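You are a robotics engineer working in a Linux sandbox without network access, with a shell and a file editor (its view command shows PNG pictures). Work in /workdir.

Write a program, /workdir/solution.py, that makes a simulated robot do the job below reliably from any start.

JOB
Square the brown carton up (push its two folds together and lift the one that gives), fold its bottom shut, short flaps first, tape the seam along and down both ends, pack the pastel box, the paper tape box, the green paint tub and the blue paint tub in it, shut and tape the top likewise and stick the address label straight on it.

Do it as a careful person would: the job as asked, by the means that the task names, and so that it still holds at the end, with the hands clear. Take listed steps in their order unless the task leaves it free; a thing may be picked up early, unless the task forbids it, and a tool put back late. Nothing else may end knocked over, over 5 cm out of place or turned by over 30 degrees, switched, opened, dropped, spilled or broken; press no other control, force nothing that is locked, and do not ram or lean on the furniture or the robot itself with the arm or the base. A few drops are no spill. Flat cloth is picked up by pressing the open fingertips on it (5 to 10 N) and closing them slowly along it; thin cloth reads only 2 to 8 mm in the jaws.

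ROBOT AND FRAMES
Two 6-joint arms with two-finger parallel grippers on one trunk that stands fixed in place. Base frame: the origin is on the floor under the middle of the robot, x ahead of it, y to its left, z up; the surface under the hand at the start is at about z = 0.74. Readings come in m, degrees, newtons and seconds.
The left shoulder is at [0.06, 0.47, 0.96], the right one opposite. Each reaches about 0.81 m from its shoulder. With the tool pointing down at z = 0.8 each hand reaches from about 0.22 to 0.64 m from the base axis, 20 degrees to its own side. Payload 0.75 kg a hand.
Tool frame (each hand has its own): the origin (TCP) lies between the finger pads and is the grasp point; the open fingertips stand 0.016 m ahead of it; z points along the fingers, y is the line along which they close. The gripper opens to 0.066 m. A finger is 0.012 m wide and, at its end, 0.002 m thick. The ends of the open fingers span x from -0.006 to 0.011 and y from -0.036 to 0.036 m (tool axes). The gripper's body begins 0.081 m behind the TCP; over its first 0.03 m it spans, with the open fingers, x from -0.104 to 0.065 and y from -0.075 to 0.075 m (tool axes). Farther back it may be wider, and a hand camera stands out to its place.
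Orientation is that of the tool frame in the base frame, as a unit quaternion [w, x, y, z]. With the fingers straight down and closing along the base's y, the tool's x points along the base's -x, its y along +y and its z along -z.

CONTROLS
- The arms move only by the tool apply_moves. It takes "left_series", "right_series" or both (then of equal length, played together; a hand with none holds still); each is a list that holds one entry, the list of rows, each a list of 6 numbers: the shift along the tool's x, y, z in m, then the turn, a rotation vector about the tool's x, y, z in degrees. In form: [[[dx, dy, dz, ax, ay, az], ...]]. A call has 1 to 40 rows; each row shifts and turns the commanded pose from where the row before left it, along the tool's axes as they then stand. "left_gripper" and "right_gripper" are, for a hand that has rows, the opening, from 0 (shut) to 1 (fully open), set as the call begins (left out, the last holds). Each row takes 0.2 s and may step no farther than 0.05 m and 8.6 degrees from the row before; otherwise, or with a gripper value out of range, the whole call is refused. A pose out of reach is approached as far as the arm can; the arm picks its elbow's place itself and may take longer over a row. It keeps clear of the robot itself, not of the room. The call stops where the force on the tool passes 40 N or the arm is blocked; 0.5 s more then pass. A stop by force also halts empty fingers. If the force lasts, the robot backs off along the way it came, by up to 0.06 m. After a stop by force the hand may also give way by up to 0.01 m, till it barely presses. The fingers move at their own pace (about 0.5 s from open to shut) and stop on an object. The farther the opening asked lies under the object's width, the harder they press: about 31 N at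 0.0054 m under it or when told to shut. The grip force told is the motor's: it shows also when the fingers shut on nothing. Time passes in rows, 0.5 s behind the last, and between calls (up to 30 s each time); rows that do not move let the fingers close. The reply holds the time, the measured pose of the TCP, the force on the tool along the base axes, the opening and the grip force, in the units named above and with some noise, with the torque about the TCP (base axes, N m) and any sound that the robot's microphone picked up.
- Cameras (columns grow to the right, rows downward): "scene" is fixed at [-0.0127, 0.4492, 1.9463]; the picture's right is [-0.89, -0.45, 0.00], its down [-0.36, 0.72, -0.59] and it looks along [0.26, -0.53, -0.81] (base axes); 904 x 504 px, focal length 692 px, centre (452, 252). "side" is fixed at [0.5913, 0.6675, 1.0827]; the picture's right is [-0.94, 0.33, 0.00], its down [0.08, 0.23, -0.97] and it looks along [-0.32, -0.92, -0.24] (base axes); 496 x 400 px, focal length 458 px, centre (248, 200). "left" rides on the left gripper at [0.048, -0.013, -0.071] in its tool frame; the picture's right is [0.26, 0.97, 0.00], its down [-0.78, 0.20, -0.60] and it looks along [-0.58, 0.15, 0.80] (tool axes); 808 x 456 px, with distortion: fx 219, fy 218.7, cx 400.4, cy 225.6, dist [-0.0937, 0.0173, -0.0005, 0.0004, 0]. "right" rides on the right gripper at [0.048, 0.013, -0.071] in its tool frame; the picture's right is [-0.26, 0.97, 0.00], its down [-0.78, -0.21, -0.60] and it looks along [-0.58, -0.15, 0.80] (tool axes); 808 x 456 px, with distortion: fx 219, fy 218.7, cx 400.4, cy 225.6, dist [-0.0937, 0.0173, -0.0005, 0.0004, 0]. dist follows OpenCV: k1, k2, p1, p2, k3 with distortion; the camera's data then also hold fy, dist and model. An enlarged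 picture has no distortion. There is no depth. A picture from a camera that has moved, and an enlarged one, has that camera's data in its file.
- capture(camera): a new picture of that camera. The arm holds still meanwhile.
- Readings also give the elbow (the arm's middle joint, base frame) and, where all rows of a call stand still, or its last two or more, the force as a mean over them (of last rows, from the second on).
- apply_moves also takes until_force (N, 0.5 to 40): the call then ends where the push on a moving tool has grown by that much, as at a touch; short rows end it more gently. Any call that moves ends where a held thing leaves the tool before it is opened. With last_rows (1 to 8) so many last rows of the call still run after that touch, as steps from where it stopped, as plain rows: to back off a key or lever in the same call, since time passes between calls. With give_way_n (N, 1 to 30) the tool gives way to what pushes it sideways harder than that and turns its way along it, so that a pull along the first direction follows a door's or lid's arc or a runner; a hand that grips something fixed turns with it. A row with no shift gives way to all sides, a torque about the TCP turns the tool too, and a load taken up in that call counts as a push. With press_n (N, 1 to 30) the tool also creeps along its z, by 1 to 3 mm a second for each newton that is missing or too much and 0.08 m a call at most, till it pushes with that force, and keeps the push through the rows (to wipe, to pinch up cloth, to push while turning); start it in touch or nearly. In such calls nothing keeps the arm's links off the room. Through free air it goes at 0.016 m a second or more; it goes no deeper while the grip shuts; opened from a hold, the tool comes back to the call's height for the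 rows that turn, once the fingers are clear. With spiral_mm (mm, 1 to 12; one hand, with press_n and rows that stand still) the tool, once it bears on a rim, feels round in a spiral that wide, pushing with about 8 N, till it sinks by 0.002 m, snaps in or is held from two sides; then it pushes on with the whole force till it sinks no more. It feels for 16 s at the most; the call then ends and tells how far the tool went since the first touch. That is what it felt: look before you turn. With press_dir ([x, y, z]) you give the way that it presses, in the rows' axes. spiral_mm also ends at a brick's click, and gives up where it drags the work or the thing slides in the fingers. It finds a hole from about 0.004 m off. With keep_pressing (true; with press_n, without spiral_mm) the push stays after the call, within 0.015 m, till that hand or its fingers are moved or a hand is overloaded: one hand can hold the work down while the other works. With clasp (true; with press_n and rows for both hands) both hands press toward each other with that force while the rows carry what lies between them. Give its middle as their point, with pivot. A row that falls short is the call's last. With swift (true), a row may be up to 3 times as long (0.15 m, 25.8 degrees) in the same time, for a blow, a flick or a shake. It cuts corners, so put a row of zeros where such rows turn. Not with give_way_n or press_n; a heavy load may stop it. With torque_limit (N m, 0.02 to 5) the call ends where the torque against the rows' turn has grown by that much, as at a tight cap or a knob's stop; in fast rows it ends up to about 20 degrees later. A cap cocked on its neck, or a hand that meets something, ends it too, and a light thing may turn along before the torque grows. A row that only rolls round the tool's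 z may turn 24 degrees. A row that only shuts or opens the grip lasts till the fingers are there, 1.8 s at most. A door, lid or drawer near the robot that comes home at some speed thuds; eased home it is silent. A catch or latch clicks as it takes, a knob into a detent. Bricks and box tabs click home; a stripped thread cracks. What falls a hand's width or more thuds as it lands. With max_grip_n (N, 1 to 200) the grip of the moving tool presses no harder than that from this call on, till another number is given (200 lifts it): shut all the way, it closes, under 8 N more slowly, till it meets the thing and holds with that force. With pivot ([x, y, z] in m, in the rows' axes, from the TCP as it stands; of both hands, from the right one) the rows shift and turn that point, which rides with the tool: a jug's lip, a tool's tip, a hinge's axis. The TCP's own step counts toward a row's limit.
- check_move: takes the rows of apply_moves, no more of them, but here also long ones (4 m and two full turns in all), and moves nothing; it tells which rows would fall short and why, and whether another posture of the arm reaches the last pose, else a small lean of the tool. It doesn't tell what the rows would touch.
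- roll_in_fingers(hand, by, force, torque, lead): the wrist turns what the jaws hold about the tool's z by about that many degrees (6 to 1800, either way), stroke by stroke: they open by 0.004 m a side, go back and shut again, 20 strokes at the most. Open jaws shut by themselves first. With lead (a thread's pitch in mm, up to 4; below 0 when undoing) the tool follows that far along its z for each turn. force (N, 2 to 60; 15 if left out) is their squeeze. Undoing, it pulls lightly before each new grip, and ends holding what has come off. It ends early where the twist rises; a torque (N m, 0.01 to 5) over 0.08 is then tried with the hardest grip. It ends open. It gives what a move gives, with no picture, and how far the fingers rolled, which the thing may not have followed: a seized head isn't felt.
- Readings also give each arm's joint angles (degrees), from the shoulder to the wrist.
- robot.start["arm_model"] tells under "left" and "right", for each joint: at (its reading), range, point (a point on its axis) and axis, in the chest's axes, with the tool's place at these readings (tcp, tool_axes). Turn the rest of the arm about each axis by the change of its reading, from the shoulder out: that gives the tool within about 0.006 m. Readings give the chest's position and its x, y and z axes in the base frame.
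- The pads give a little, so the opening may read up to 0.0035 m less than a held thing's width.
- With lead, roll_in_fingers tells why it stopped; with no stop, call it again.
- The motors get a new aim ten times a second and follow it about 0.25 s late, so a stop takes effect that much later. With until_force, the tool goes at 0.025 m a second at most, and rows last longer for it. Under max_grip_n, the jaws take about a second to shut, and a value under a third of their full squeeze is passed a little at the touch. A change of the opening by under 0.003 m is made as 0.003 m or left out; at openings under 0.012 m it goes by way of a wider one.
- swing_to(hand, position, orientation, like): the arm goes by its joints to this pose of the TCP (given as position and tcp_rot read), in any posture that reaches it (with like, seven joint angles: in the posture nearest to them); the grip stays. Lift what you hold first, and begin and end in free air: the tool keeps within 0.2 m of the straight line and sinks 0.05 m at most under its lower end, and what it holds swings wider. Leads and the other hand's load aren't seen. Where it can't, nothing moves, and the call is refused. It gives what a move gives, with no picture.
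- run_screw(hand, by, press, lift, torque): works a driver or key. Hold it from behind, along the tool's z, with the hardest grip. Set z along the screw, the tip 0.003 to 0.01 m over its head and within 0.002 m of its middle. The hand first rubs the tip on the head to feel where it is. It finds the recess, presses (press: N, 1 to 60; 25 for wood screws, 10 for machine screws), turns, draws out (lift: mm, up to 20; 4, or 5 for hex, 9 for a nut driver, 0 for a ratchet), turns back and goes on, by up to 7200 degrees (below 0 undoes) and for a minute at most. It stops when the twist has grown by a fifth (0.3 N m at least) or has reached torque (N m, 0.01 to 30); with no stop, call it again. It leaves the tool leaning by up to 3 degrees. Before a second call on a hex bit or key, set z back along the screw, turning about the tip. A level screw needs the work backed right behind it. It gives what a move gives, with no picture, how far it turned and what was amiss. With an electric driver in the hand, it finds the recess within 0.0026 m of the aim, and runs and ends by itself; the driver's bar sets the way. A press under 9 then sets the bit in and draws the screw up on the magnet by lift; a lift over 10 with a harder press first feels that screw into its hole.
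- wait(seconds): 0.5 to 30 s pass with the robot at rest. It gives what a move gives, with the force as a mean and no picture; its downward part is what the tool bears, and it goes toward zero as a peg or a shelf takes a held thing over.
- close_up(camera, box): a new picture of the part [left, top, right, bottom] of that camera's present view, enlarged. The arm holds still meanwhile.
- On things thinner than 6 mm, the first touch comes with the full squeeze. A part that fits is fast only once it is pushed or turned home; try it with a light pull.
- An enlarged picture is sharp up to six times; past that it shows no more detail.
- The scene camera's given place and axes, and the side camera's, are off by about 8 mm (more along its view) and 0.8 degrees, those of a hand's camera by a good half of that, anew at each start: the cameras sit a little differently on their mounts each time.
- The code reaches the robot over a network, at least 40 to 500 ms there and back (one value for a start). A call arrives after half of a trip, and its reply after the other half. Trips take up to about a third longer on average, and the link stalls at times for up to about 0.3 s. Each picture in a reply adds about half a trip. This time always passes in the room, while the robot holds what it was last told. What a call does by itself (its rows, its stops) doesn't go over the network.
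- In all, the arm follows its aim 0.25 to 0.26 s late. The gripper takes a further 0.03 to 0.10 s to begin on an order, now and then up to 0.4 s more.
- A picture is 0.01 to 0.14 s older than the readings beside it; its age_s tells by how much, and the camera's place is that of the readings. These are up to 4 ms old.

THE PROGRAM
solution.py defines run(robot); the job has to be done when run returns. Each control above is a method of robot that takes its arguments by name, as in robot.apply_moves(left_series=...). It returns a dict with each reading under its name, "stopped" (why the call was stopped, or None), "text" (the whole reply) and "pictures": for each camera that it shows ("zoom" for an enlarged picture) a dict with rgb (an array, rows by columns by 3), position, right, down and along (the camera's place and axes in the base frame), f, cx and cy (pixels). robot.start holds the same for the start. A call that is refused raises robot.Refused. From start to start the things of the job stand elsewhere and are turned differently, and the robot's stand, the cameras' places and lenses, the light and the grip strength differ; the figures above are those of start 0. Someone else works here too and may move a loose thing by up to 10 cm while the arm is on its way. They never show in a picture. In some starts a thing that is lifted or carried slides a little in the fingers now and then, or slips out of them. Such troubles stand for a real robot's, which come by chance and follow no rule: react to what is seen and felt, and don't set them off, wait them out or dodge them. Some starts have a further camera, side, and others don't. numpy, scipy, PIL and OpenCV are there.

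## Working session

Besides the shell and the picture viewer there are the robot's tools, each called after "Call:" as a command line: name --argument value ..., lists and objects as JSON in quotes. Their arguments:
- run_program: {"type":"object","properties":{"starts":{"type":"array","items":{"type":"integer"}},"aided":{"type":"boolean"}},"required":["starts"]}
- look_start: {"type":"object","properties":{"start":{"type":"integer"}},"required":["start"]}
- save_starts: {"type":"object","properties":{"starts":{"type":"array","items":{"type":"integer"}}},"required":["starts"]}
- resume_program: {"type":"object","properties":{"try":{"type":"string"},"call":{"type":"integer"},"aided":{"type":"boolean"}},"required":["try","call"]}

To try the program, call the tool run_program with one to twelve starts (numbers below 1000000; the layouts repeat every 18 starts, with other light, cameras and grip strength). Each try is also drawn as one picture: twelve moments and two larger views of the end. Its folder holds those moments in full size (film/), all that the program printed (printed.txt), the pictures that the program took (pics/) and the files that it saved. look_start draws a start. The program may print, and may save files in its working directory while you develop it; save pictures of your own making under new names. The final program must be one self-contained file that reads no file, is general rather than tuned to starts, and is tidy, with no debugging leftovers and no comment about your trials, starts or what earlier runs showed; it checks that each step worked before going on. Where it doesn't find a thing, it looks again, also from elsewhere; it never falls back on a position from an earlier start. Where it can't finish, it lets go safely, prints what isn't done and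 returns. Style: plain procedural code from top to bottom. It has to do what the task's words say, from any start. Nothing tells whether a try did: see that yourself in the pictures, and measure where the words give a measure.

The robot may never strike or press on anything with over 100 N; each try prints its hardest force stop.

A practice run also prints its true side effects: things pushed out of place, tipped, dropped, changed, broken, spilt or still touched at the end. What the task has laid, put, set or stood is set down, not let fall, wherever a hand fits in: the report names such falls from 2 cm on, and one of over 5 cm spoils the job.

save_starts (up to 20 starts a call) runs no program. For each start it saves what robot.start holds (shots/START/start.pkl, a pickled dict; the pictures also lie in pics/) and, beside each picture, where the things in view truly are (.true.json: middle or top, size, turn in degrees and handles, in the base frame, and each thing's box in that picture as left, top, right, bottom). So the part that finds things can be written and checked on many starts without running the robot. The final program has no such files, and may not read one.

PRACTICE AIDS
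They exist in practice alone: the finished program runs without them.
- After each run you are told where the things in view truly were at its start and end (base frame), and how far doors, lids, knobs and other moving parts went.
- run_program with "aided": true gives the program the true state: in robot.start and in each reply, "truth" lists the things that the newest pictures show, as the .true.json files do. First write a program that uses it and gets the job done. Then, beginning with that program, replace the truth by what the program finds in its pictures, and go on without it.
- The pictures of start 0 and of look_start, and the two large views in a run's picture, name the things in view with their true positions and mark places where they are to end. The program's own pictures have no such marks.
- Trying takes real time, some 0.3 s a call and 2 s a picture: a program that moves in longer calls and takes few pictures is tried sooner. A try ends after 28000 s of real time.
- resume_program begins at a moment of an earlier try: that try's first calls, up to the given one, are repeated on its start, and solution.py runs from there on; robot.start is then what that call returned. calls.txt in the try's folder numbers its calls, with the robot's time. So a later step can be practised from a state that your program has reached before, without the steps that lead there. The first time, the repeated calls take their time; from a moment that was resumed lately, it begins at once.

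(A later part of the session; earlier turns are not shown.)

View /workdir/runs/104_start170/film.png

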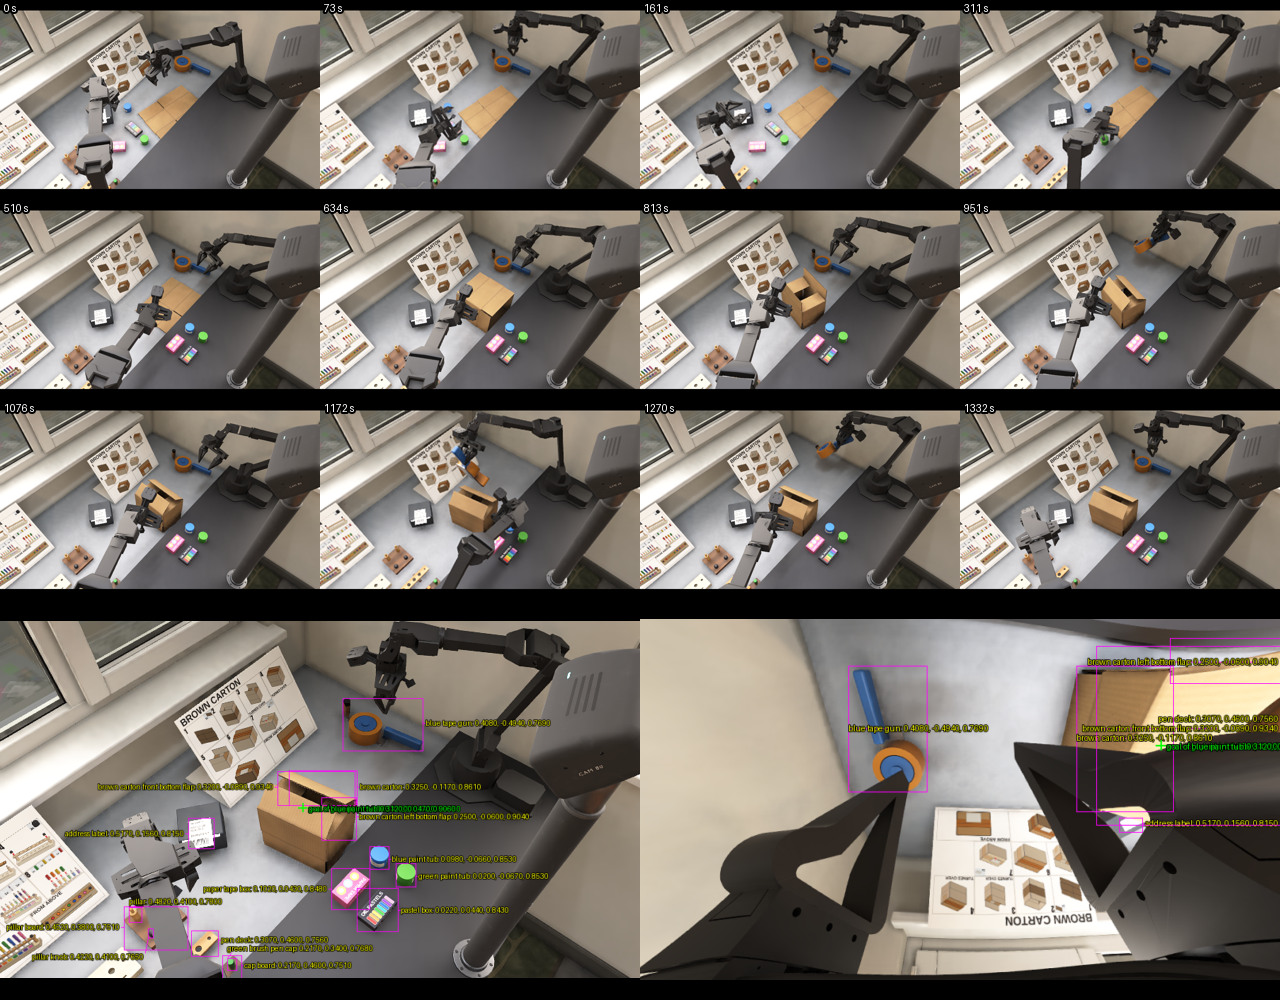

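```bash
cd /workdir; cat src/f_tape.py
```

```text
# ------------------------------------------------------------------- taping

# In the gun's own axes: its roller, its nose, the middle of its roll, and the two places where the handle is taken.
ROLLER, NOSE, ROLL = V(0.1415, -0.051, 0), V(0.153, -0.015, -0.029), V(0.037, 0.010, 0)
HANDLE, TAIL, HANDLE_WIDTH = V(-0.055, -0.015, -0.002), V(-0.123, -0.015, -0.002), 0.0227
# A place (x, y, yaw) between the stand, the wall and the carton, where the hand has room all round a gun that has fallen.
CLEAR = V(0.435, -0.465, 20)
# How far from the carton's middle the roller touches an end wall, and for each end: its side, the gun's lean,
# how much the roller sinks as it is pressed in, and how far it is pressed in at most.
END = 0.1156
FAR, NEAR = (1, 110, 0.5, 0.044), (-1, 36, 0.7, 0.036)


def gun_way():
    """The gun's yaw, or the nearest that keeps the wrist's last joint off its limit while the gun is taken."""
    x, y, yaw = S['seen', 'tape gun']
    return max(yaw, heading(V(x, y, 0) + rot(Z, yaw) @ HANDLE - shoulder('right')) + 8 - S['offset', 'right'][5])


def gun_near(at, within=(0.02, 0.02, 12)):
    return S['gun side'] > 0 and (np.abs(wrap(S['seen', 'tape gun'] - at)) < within).all()


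def gun_handy():
    """Whether the gun lies right side up where the hand has room for it: where it was first taken, or in the open."""
    return 'gun side' in S and (gun_near(S.get('gun home', S['seen', 'tape gun'])) or gun_near(CLEAR, (0.08, 0.07, 35)))


def spot_gun(pics, near, span):
    """Look for the gun round a place, and see which side up it lies."""
    S['seen', 'tape gun'] = S['seen', 'fallen gun'] = near
    upright, fallen = [spot(pics, name, TABLE, span) for name in ('tape gun', 'fallen gun')]
    S['gun side'] = np.sign(upright - fallen)
    if fallen > upright:
        S['seen', 'tape gun'] = S['seen', 'fallen gun']
    return upright or fallen


def find_gun(attempt):
    """True if the gun is seen from close by, ready to be taken. If not, look for it from afar and make it ready."""
    for _ in range(3):
        if gun_handy():
            x, y, yaw = at = S['seen', 'tape gun']
            spot_gun([look_at('right', V(x, y, TABLE + 0.05) - 0.03 * axes(yaw)[0], 0.2, gun_way() + 4, 10, 180)], at, 0.12)
            if gun_handy() and gun_near(at, (0.03, 0.03, 20)):
                return True
    pics = [picture('scene')] + [look_at('right', V(0.41, -0.47, TABLE), 0.28, 20 * (attempt % 3), 5, twist) for twist in (160, 0)]
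    if spot_gun(pics, V(0.41, -0.46, 0), 0.25) and not gun_handy():
        right_gun()
    return False


def right_gun():
    """Draw a gun that has fallen into the open. Once there, hang it by its tail, turn it and lay it down right side up."""
    (x, y, yaw), side = S['seen', 'tape gun'], S['gun side']
    p, u = V(x, y, TABLE + 0.029) + rot(Z, yaw) @ (TAIL * (1, side, side)), axes(yaw)[0]
    if oblong(*(p - CLEAR)[:2], 0.29, 0.23) > 0:
        hub, d = V(x, y, TABLE + 0.056) + 0.03 * u, V(CLEAR[0] - x, CLEAR[1] - y, 0) + 0.03 * u
        lean = turned(np.clip(250 * V(-d[1], d[0], 0), (-25, 0, 0), 25))
        slide('right', (hub, lean @ aim()), (hub + d + 0.02 * axes(heading(d))[0], aim()), 12, 0)
        S['seen', 'tape gun'] = V(x, y, yaw) + d
        return
    twist = 180 * (abs(wrap(yaw)) > 135)
    R = aim(yaw, -10, twist)
    swing('right', (p - 0.1 * R[:, 2], R), grip=0.06)
    settle('right')
    go('right', (p, R), step=0.012)
    if lag('right')[2] < 0.007:
        go('right', grip=0, hold=5, max_grip_n=12)
    if holds('right', HANDLE_WIDTH):
        S['load', 'right'], S['hang'] = 0.35, (TAIL, 90)
        go('right', (p + 0.1 * Z, R), (V(*CLEAR[:2], 1.07), aim(yaw, 12, twist)), step=0.012)
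        set_jaws(0, ['right'], max_grip_n=200)
        lay_gun(CLEAR, twist + 180 * (side < 0))
    go('right', grip=0.06, hold=2)
    rise('right', 1.0)


def see_hang(reaches):
    """Where the fingers hold the gun and how far it has swung in them, from the outline of its roll. False if it isn't made out."""
    pic, (p, R), (held, swung) = picture('right'), S['at', 'right'], S['hang']

    def model(x):
        G = R @ aim(0, x[3], 180).T
        return posed([drum(ROLL, 0.053, 0.024)], p - G @ x[:3], G)

    x, share = fit([pic], model, [*held, swung], [0.008, 0.003, 0.003, 4], 'tan', reaches)
    seen = share > 0.35 and abs(x[3] - swung) < 10 and abs(x[0] - held[0]) < 0.015
    if seen:
        S['hang'] = V(x[0], HANDLE[1], x[2]), x[3]
    return seen


def take_gun():
    """Lift the gun with a light grip, so that it swings till its handle rests against the hand, and then hold it fast."""
    rise('right', 1.0)
    for attempt in range(12):
        if not find_gun(attempt):
            continue
        (x, y, yaw), way = S['seen', 'tape gun'], gun_way()
        p, R = V(x, y, TABLE + 0.029) + rot(Z, yaw) @ HANDLE, aim(way, 10, 180)
        swing('right', (p - 0.05 * R[:, 2], R), grip=0.06)
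        settle('right')
        go('right', (p, R), step=0.012)
        if way > yaw:
            shift('right', -(0.026 + 0.0017 * (way - yaw)) * axes(yaw)[1], step=0.005)
            shift('right', 0.008 * axes(yaw)[1])
        elif lag('right')[2] < 0.007:
            S.setdefault('gun home', V(x, y, yaw))
            go('right', grip=0, hold=5, max_grip_n=12)
        if holds('right', HANDLE_WIDTH):
            S['load', 'right'], S['hang'] = 0.35, (HANDLE, 50)
            go('right', *gun_arc(S['seen', 'tape gun'])[::-1], (p + 0.2 * Z, R), step=0.012)
            set_jaws(0, ['right'], max_grip_n=200)
            S['hang'] = HANDLE - V(0.005, 0, 0.005), 50
            if holds('right', HANDLE_WIDTH) and see_hang((40, 30, 18, 10, 5, 3)):
                return
            lay_gun(S['gun home'])
        go('right', grip=0.06, hold=2)
        rise('right', 1.0)
    raise Failed('the tape gun could not be taken')


def carry(*way, **options):
    """Take the gun through poses, unless it is lost."""
    if holds('right', HANDLE_WIDTH):
        go('right', *way, **options)


def gun_arc(at, twist=180):
    """The hand's way down to the table when the gun's nose rests on it. By its tail it hangs steeper than by its handle."""
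    nose, arm = V(*at[:2], TABLE + 0.029) + rot(Z, at[2]) @ NOSE, V(S['hang'][0][0], *HANDLE[1:]) - NOSE
    leans = [(8 * k, 2.4 * k) for k in range(11)] if arm[0] < -0.26 else [(8 * k, 10) for k in range(6)]
    return [(nose + rot(Z, at[2]) @ rot(Y, lean) @ arm, aim(at[2], pitch, twist)) for lean, pitch in leans[::-1]]


def lay_gun(at, twist=180):
    """Lay the gun down at a place. The hand turns on the way there, and does so well away from its own shoulder."""
    arc = gun_arc(at, twist)
    p, R = arc[0]
    rise('right', 1.0)
    swing('right', (V(max(p[0], 0.39), p[1], p[2] + 0.08), R))
    carry((p + 0.01 * Z, R), step=0.012)
    carry(*arc, step=0.012, max_grip_n=15)
    S['load', 'right'], S['seen', 'tape gun'], S['gun side'] = 0.0, at, 1
    go('right', grip=0.06, hold=2)
    shift('right', -0.1 * arc[-1][1][:, 2])


def put_gun_back():
    """See that the gun lies where it was taken from; if it has slipped on the way there, fetch it."""
    for attempt in range(10):
        if find_gun(attempt):
            if gun_near(S['gun home']):
                return
            take_gun()
            lay_gun(S['gun home'])
    raise Failed('the tape gun could not be put back')


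def gun_pose(along, up, lean, aside=0.0):
    """The hand's pose that has the roller so far along the seam and above the lid, the gun leaning so far from level."""
    c, _, u, v = frame()
    co, si = cs(lean)
    x, y = co * u - si * Z, si * u + co * Z
    G, (held, swung) = np.c_[x, y, np.cross(x, y)], S['hang']
    return c + along * u + aside * v + (LID + up) * Z + G @ (held - ROLLER), G @ aim(0, swung, 180)


def roll(*way):
    """Take the roller through places (along, up, lean), as long as the gun is held; gives the sounds that were heard."""
    before = len(S['heard'])
    carry(*[gun_pose(*at) for at in way], step=0.005, turn=2)
    S['roller'] = way[-1]
    return S['heard'][before:]


def sight(*way):
    """Bring the roller to a place in the air and put it right there, since the gun may have slid in the fingers."""
    roll(*way)
    see_hang((14, 8, 4, 3))
    roll(way[-1])
    settle('right')


def hold_lid(point, R, force):
    """Press the long flaps shut with the left hand."""
    swing('left', drawn_in('left', *put(point + 0.08 * Z, R, LOW)), grip=OPEN)
    settle('left')
    go('left', put(point, R, LOW), step=0.008)
    for share in (0.7, 1, 1.25):
        S['push', 'left'] = -share * force * Z
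        go('left', hold=3)
        if share >= 1 and lag('left')[2] < 0.002:
            return


def let_lid():
    S['push', 'left'] = 0 * Z
    p, R = goal('left')
    go('left', drawn_in('left', p + 0.06 * Z, R), step=0.008)


def tape_wall(end, depths):
    """Roll over a stretch of an end wall, pressing ever farther in, till tape is heard to come off the roll.

    The gun yields in the fingers as it is pressed, and that lowers the roller; so the hand rises to make up for it."""
    side, lean, drop, most = end
    while True:
        sounds = roll(*[(side * (END - S['into']), drop * S['into'] - depth, lean) for depth in depths])
        if sounds[-1:] == ['rip'] or S['into'] > most:
            return sounds[-1:] == ['rip']
        S['into'] += 0.004


def tape_far_end():
    """Start the strip low on the far wall and bring it up over the edge."""
    swing('right', gun_pose(0.13, 0.06, 100, -0.13))
    carry(gun_pose(0.135, 0.0, 104, -0.06), gun_pose(0.13, -0.045, 110), step=0.012)
    S['roller'], S['into'] = (0.13, -0.045, 110), 0.026
    sight(S['roller'])
    started = [tape_wall(FAR, depths) for depths in ((0.054, 0.044), (0.032, 0.026))]
    S['heard'] = []
    tape_wall(FAR, (0.014, 0.01))
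    sight((0.112, 0.006, 110), (0.108, 0.026, 104), (0.086, 0.026, 95))
    S['up'] = 0.012
    return any(started)


def tape_lid(*places):
    """Roll along the lid through places (along, lean). Where no tape comes off, go back and bear down lower."""
    for (last, was), (along, lean) in zip(places, places[1:]):
        for _ in range(3):
            S['push', 'right'] = -5 * Z
            sounds = roll((last, S['up'], was), (along, S['up'], lean))
            S['up'] = max(S['up'] + min(lag('right')[2], 0) - 0.003 * (not sounds), 0)
            if sounds:
                break
            S['push', 'right'] = 0 * Z
            sight((along, 0.024, lean), (last, 0.024, was))
        if not sounds or 'snap' in S['heard']:
            return False
    return True


def tape_near_end():
    """Bring the strip over the edge and down the near wall, and tip the gun till its blade cuts."""
    roll((-0.112, S['up'], 48))
    S['push', 'right'] = 0 * Z
    sight((-0.122, 0.012, 46), (-0.135, 0.01, 42), (-0.135, -0.014, 36))
    S['into'] = 0.01
    whole = tape_wall(NEAR, (0.02, 0.026)) and 'snap' not in S['heard']
    S['into'] += 0.002
    tape_wall(NEAR, (0.044, 0.052))
    along, up, _ = S['roller']
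    for lean in (44, 52, 60):
        if roll((along, up, lean))[-1:] == ['snap']:
            break
    roll((-0.15, up + 0.005, lean))
    return whole


def lay_tape():
    """Tape up the far end, along the seam and down the near end. True if that made one unbroken strip."""
    c, yaw, u, v = frame()
    top = c + LID * Z
    hold_lid(top - 0.06 * u, aim(yaw, 40), 18)
    whole = tape_far_end() and tape_lid((0.086, 93), (0.063, 87), (0.04, 82))
    if whole:
        let_lid()
        shift('left', 0.1 * v - 0.02 * u)
        hold_lid(top + 0.056 * v, aim(yaw - 90, 50), 14)
        whole = tape_lid((0.04, 82), (0.012, 78), (-0.016, 73), (-0.044, 67), (-0.072, 58), (-0.1, 50)) and tape_near_end()
    S['push', 'right'] = 0 * Z
    along, _, lean = S['roller']
    carry(gun_pose(along, 0.06, lean), step=0.015)
    let_lid()
    shift('left', 0.08 * v + 0.04 * Z)
    carry(gun_pose(0, 0.08, 70), gun_pose(0.05, 0.08, 70, -0.12))
    return whole


def tape_seam():
    S.pop('gun home', None)
    long = 52
    for _ in range(4):
        take_gun()
        find_carton(95, long, ('left',))
        whole = lay_tape()
        lay_gun(S['gun home'])
        long = find_carton(95, 90).min()
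        if whole and long > 62:
            return
    raise Failed('the tape did not take')
```

```bash
cd /workdir && ls runs/104_start170 runs/104_start170/pics | head -150 | tr '\n' ' '; echo; sed -n 1,3p runs/104_start170/calls.txt | cut -c1-300; echo ...; awk 'NR>=255' runs/104_start170/calls.txt | cut -c1-170 | head -150
```

```text
runs/104_start170: calls.txt film film.png pics printed.txt solution.py  runs/104_start170/pics: 000_left.json 000_left.png 000_right.json 000_right.png 000_scene.json 000_scene.png 000_side.json 000_side.png 006_scene.json 006_scene.png 009_right.json 009_right.png 012_right.json 012_right.png 015_right.json 015_right.png 018_right.json 018_right.png 020_right.json 020_right.png 023_right.json 023_right.png 028_left.json 028_left.png 031_left.json 031_left.png 034_left.json 034_left.png 037_left.json 037_left.png 040_left.json 040_left.png 042_left.json 042_left.png 051_scene.json 051_scene.png 054_right.json 054_right.png 057_right.json 057_right.png 060_right.json 060_right.png 062_right.json 062_right.png 065_right.json 065_right.png 068_right.json 068_right.png 073_left.json 073_left.png 076_left.json 076_left.png 078_left.json 078_left.png 081_left.json 081_left.png 083_left.json 083_left.png 086_left.json 086_left.png 093_scene.json 093_scene.png 095_right.json 095_right.png 098_right.json 098_right.png 100_right.json 100_right.png 103_right.json 103_right.png 105_right.json 105_right.png 107_right.json 107_right.png 113_left.json 113_left.png 115_left.json 115_left.png 117_left.json 117_left.png 120_left.json 120_left.png 122_left.json 122_left.png 124_left.json 124_left.png 131_scene.json 131_scene.png 133_right.json 133_right.png 135_right.json 135_right.png 138_right.json 138_right.png 142_scene.json 142_scene.png 144_left.json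 144_left.png 146_left.json 146_left.png 148_left.json 148_left.png 151_left.json 151_left.png 172_right.json 172_right.png 176_right.json 176_right.png 193_left.json 193_left.png 197_left.json 197_left.png 212_left.json 212_left.png 215_left.json 215_left.png 234_left.json 234_left.png 235_right.json 235_right.png 236_scene.json 236_scene.png 239_left.json 239_left.png 240_right.json 240_right.png 241_scene.json 241_scene.png 244_left.json 244_left.png 245_right.json 245_right.png 246_scene.json 246_scene.png 261_left.json 261_left.png 262_right.json 262_right.png 263_scene.json 263_scene.png 266_left.json 
1 0.8 s swing_to
2 1.6 s swing_to
3 4.0 s apply_moves
...
255 626.8 s capture
256 626.9 s capture
257 627.1 s capture
258 631.6 s apply_moves
259 633.5 s apply_moves
260 633.6 s capture
261 633.7 s capture
262 633.9 s capture
263 639.8 s apply_moves
264 641.5 s apply_moves
265 641.6 s capture
266 641.7 s capture
267 641.9 s capture
268 647.6 s apply_moves
269 649.4 s apply_moves
270 649.5 s capture
271 649.6 s capture
272 649.7 s capture
273 658.0 s apply_moves
274 662.3 s apply_moves
275 664.7 s apply_moves
276 666.1 s apply_moves
277 668.2 s apply_moves
278 669.8 s apply_moves
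279 671.4 s apply_moves
280 673.2 s apply_moves
281 677.6 s apply_moves
282 682.7 s apply_moves
283 684.3 s apply_moves
284 686.9 s apply_moves
285 691.0 s apply_moves
286 695.8 s apply_moves
287 700.4 s apply_moves
288 707.2 s apply_moves
289 707.2 s capture
290 707.4 s capture
291 707.5 s capture
292 712.1 s apply_moves
293 715.5 s apply_moves
294 717.1 s apply_moves
295 718.5 s apply_moves
296 719.9 s apply_moves
297 721.2 s apply_moves
298 722.6 s apply_moves
299 728.0 s apply_moves
300 729.8 s apply_moves
301 731.8 s apply_moves
302 733.3 s apply_moves
303 734.4 s wait
304 735.2 s swing_to
305 736.0 s swing_to
306 737.8 s apply_moves
307 739.2 s apply_moves
308 740.3 s wait
309 741.1 s swing_to
310 741.8 s swing_to
311 744.3 s apply_moves
312 764.9 s wait
313 766.6 s apply_moves
314 770.3 s apply_moves
315 774.7 s apply_moves
316 778.3 s apply_moves
317 778.4 s capture
318 778.5 s capture
319 778.6 s capture
320 782.0 s apply_moves
321 783.4 s apply_moves
322 784.8 s apply_moves
323 787.0 s apply_moves
324 789.0 s apply_moves
325 796.7 s apply_moves
326 798.5 s apply_moves
327 800.3 s apply_moves
328 801.8 s apply_moves
329 807.0 s apply_moves
330 807.0 s capture
331 807.2 s capture
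332 807.3 s capture
333 810.3 s apply_moves
334 812.5 s apply_moves
335 812.6 s capture
336 812.7 s capture
337 812.9 s capture
338 818.1 s apply_moves
339 819.9 s apply_moves
340 821.8 s apply_moves
341 823.2 s apply_moves
342 826.6 s apply_moves
343 829.4 s apply_moves
344 830.8 s apply_moves
345 851.3 s wait
346 855.1 s apply_moves
347 858.9 s apply_moves
348 861.1 s apply_moves
349 861.1 s capture
350 861.3 s capture
351 861.4 s capture
352 864.4 s apply_moves
353 866.6 s apply_moves
354 866.6 s capture
355 866.8 s capture
356 866.9 s capture
357 877.2 s apply_moves
358 877.3 s capture
359 880.7 s apply_moves
360 882.0 s apply_moves
361 884.2 s apply_moves
362 888.6 s apply_moves
363 892.6 s apply_moves
364 893.7 s wait
365 894.5 s swing_to
366 895.2 s swing_to
367 897.0 s apply_moves
368 899.0 s apply_moves
369 900.4 s apply_moves
370 902.2 s apply_moves
371 904.1 s apply_moves
372 905.9 s apply_moves
373 907.9 s apply_moves
374 908.0 s capture
375 911.4 s apply_moves
376 912.9 s apply_moves
377 915.0 s apply_moves
378 917.4 s apply_moves
379 918.9 s apply_moves
380 920.7 s apply_moves
381 923.5 s apply_moves
382 925.0 s apply_moves
383 925.1 s capture
384 928.5 s apply_moves
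385 930.1 s apply_moves
386 932.3 s apply_moves
387 936.8 s apply_moves
388 943.0 s apply_moves
389 944.7 s apply_moves
390 944.8 s capture
391 947.4 s apply_moves
392 947.7 s capture
393 947.9 s capture
394 950.8 s apply_moves
395 950.9 s capture
396 951.0 s capture
397 955.2 s apply_moves
398 955.3 s capture
399 955.4 s capture
400 962.5 s apply_moves
401 963.8 s apply_moves
402 967.0 s apply_moves
403 969.0 s apply_moves
404 971.0 s apply_moves
```

```bash
cd /workdir && cat dev/mont.py; ls runs/104_start170/pics/*.png | sed 's/.*\///' | awk -F_ '$1>=340' | tr '\n' ' '; echo; awk 'NR>=400' runs/104_start170/calls.txt | awk '{printf "%s:%s:%s ", $1,$2,substr($4,1,4)}'; echo; ls runs/104_start172/pics/*.png | sed 's/.*\///' | awk -F_ '$1>=230' | tr '\n' ' '; echo;  awk 'NR>=240' runs/104_start172/calls.txt | awk '{printf "%s:%s:%s ", $1,$2,substr($4,1,4)}'
```

```text
#!/usr/bin/env python3
"""mont.py cols width files...: montage -> pics/a.png"""
import sys
from PIL import Image, ImageDraw
cols,W=int(sys.argv[1]),int(sys.argv[2]); fs=sys.argv[3:]; H=W*9//16
M=Image.new('RGB',(W*cols,H*((len(fs)+cols-1)//cols)))
for k,f in enumerate(fs):
    im=Image.open(f).convert('RGB'); im.thumbnail((W,H),Image.LANCZOS); d=ImageDraw.Draw(im); d.rectangle([0,0,60,11],fill='black'); d.text((2,0),f.split('/')[-1][:-4],fill='yellow'); M.paste(im,(k%cols*W,k//cols*H))
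M.save('/workdir/pics/a.png')
361_left.png 362_right.png 363_scene.png 374_left.png 375_right.png 376_scene.png 379_left.png 380_right.png 381_scene.png 394_left.png 395_right.png 396_scene.png 399_left.png 400_right.png 401_scene.png 403_right.png 419_right.png 429_right.png 436_right.png 438_left.png 439_scene.png 441_left.png 442_scene.png 444_left.png 445_scene.png 454_right.png 467_right.png 488_left.png 489_right.png 490_scene.png 493_left.png 494_right.png 495_scene.png 497_right.png 505_right.png 507_left.png 508_scene.png 510_left.png 511_scene.png 519_right.png 535_right.png 552_left.png 553_right.png 554_scene.png 557_left.png 558_right.png 559_scene.png 561_right.png 571_right.png 573_left.png 574_scene.png 576_left.png 577_scene.png 579_left.png 580_scene.png 
400:962.5:appl 401:963.8:appl 402:967.0:appl 403:969.0:appl 404:971.0:appl 405:978.6:appl 406:983.0:appl 407:984.4:appl 408:984.4:capt 409:986.0:appl 410:987.4:appl 411:990.8:appl 412:992.8:appl 413:994.7:appl 414:996.7:appl 415:998.7:appl 416:1000.7:appl 417:1002.9:appl 418:1004.8:appl 419:1011.6:appl 420:1011.7:capt 421:1013.3:appl 422:1014.7:appl 423:1016.0:appl 424:1017.4:appl 425:1018.8:appl 426:1020.7:appl 427:1023.6:appl 428:1025.4:appl 429:1028.8:appl 430:1035.3:appl 431:1041.5:appl 432:1043.8:appl 433:1048.2:appl 434:1050.0:appl 435:1052.0:appl 436:1054.3:appl 437:1057.3:appl 438:1063.5:appl 439:1069.5:appl 440:1069.6:capt 441:1069.7:capt 442:1069.8:capt 443:1072.8:appl 444:1075.4:appl 445:1075.5:capt 446:1075.6:capt 447:1075.8:capt 448:1085.8:appl 449:1085.9:capt 450:1089.3:appl 451:1090.9:appl 452:1092.3:appl 453:1094.5:appl 454:1098.8:appl 455:1105.0:appl 456:1106.8:appl 457:1106.9:capt 458:1108.9:appl 459:1109.0:capt 460:1109.2:capt 461:1112.1:appl 462:1112.2:capt 463:1112.3:capt 464:1119.2:appl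 465:1122.4:appl 466:1124.4:appl 467:1126.4:appl 468:1135.1:appl 469:1139.5:appl 470:1140.8:appl 471:1140.9:capt 472:1142.5:appl 473:1143.9:appl 474:1145.2:appl 475:1146.6:appl 476:1148.0:appl 477:1151.4:appl 478:1153.4:appl 479:1155.3:appl 480:1157.3:appl 481:1159.3:appl 482:1161.5:appl 483:1163.7:appl 484:1165.7:appl 485:1172.4:appl 486:1172.5:capt 487:1174.1:appl 488:1175.8:appl 489:1177.5:appl 490:1180.5:appl 491:1182.3:appl 492:1185.7:appl 493:1192.7:appl 494:1199.4:appl 495:1201.8:appl 496:1206.2:appl 497:1208.0:appl 498:1210.0:appl 499:1212.3:appl 500:1215.7:appl 501:1221.5:appl 502:1227.1:appl 503:1227.2:capt 504:1227.3:capt 505:1227.4:capt 506:1230.5:appl 507:1233.3:appl 508:1233.3:capt 509:1233.5:capt 510:1233.6:capt 511:1243.3:appl 512:1243.4:capt 513:1246.8:appl 514:1248.1:appl 515:1249.5:appl 516:1251.1:appl 517:1252.5:appl 518:1254.7:appl 519:1259.3:appl 520:1265.5:appl 521:1267.2:appl 522:1267.3:capt 523:1269.3:appl 524:1269.4:capt 525:1269.6:capt 526:1272.5:appl 527:1272.6:capt 528:1273.0:capt 529:1277.0:appl 530:1277.0:capt 531:1277.2:capt 532:1285.2:appl 533:1286.6:appl 534:1288.2:appl 535:1291.4:appl 536:1293.4:appl 537:1295.4:appl 538:1298.2:appl 539:1300.7:appl 540:1303.1:appl 541:1307.5:appl 542:1309.2:appl 543:1311.2:appl 544:1313.0:appl 545:1315.2:appl 546:1320.8:appl 547:1325.9:appl 548:1327.8:appl 549:1331.8:appl 
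230_right.png 231_scene.png 256_left.png 257_right.png 258_scene.png 268_left.png 269_right.png 270_scene.png 284_left.png 285_right.png 286_scene.png 288_right.png 298_right.png 314_right.png 315_scene.png 317_right.png 319_right.png 320_scene.png 322_right.png 324_right.png 325_scene.png 327_right.png 329_right.png 330_scene.png 332_right.png 334_right.png 335_scene.png 337_right.png 339_right.png 340_scene.png 342_right.png 344_right.png 345_scene.png 347_right.png 349_right.png 350_scene.png 352_right.png 354_right.png 355_scene.png 357_right.png 359_right.png 360_scene.png 362_right.png 364_right.png 
240:639.0:appl 241:641.3:appl 242:641.4:capt 243:641.8:capt 244:642.1:capt 245:650.2:appl 246:650.4:capt 247:653.8:appl 248:655.3:appl 249:656.8:appl 250:659.1:appl 251:661.7:appl 252:663.2:appl 253:665.1:appl 254:668.0:appl 255:669.7:appl 256:669.9:capt 257:673.4:appl 258:675.6:appl 259:680.7:appl 260:687.1:appl 261:688.3:wait 262:689.1:swin 263:690.0:swin 264:692.0:appl 265:693.7:appl 266:695.4:appl 267:697.2:appl 268:699.3:appl 269:701.2:appl 270:703.3:appl 271:703.4:capt 272:704.6:capt 273:707.4:appl 274:707.5:capt 275:713.5:appl 276:713.7:capt 277:714.9:capt 278:722.3:appl 279:722.5:capt 280:728.5:appl 281:728.6:capt 282:729.9:capt 283:735.2:appl 284:735.4:capt 285:741.4:appl 286:741.6:capt 287:742.8:capt 288:748.2:appl 289:748.3:capt 290:754.3:appl 291:754.5:capt 292:755.7:capt 293:763.1:appl 294:763.3:capt 295:769.3:appl 296:769.5:capt 297:770.7:capt 298:776.1:appl 299:776.2:capt 300:782.2:appl 301:782.4:capt 302:783.7:capt 303:789.1:appl 304:789.2:capt 305:795.2:appl 306:795.4:capt 307:796.7:capt 308:804.1:appl 309:804.3:capt 310:810.3:appl 311:810.4:capt 312:811.7:capt 313:817.0:appl 314:817.2:capt 315:823.2:appl 316:823.4:capt 317:824.7:capt 318:830.1:appl 319:830.2:capt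 320:836.2:appl 321:836.4:capt 322:840.0:appl 323:842.9:appl 324:846.0:appl 
```

View /workdir/runs/104_start172/film.png

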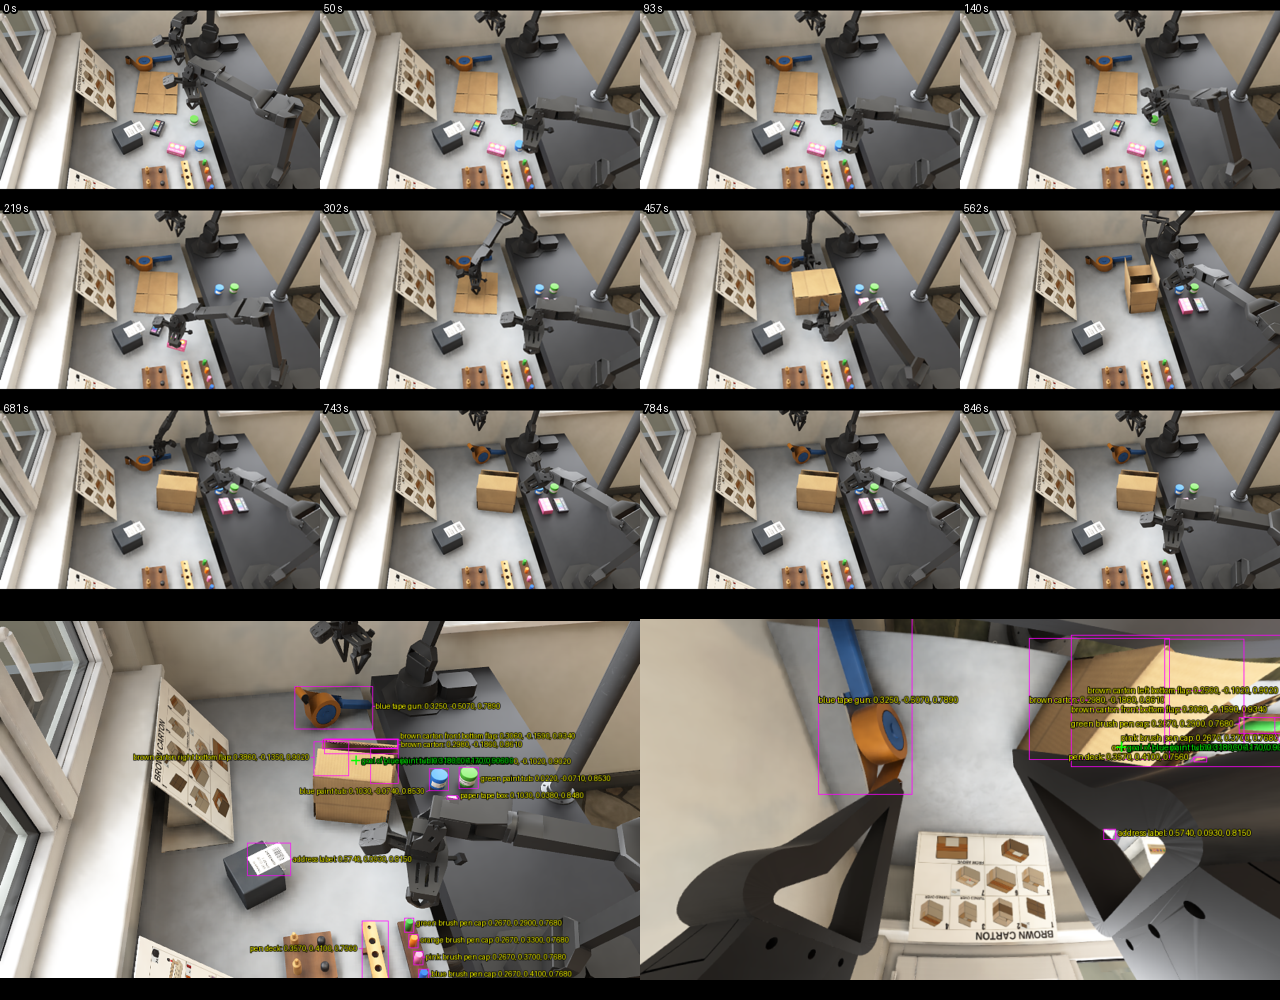

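```bash
cd /workdir && rm -f pics/a.png; d=runs/104_start172/pics; python3 dev/mont.py 2 800 $d/288_right.png $d/298_right.png $d/314_right.png $d/317_right.png $d/319_right.png $d/322_right.png; cp pics/a.png pics/b.png; rm pics/a.png; d=runs/104_start170/pics; python3 dev/mont.py 3 540 $d/401_scene.png $d/403_right.png $d/419_right.png $d/429_right.png $d/436_right.png $d/438_left.png $d/441_left.png $d/444_left.png $d/445_scene.png $d/454_right.png $d/467_right.png $d/490_scene.png
```

```text
(no output)
```

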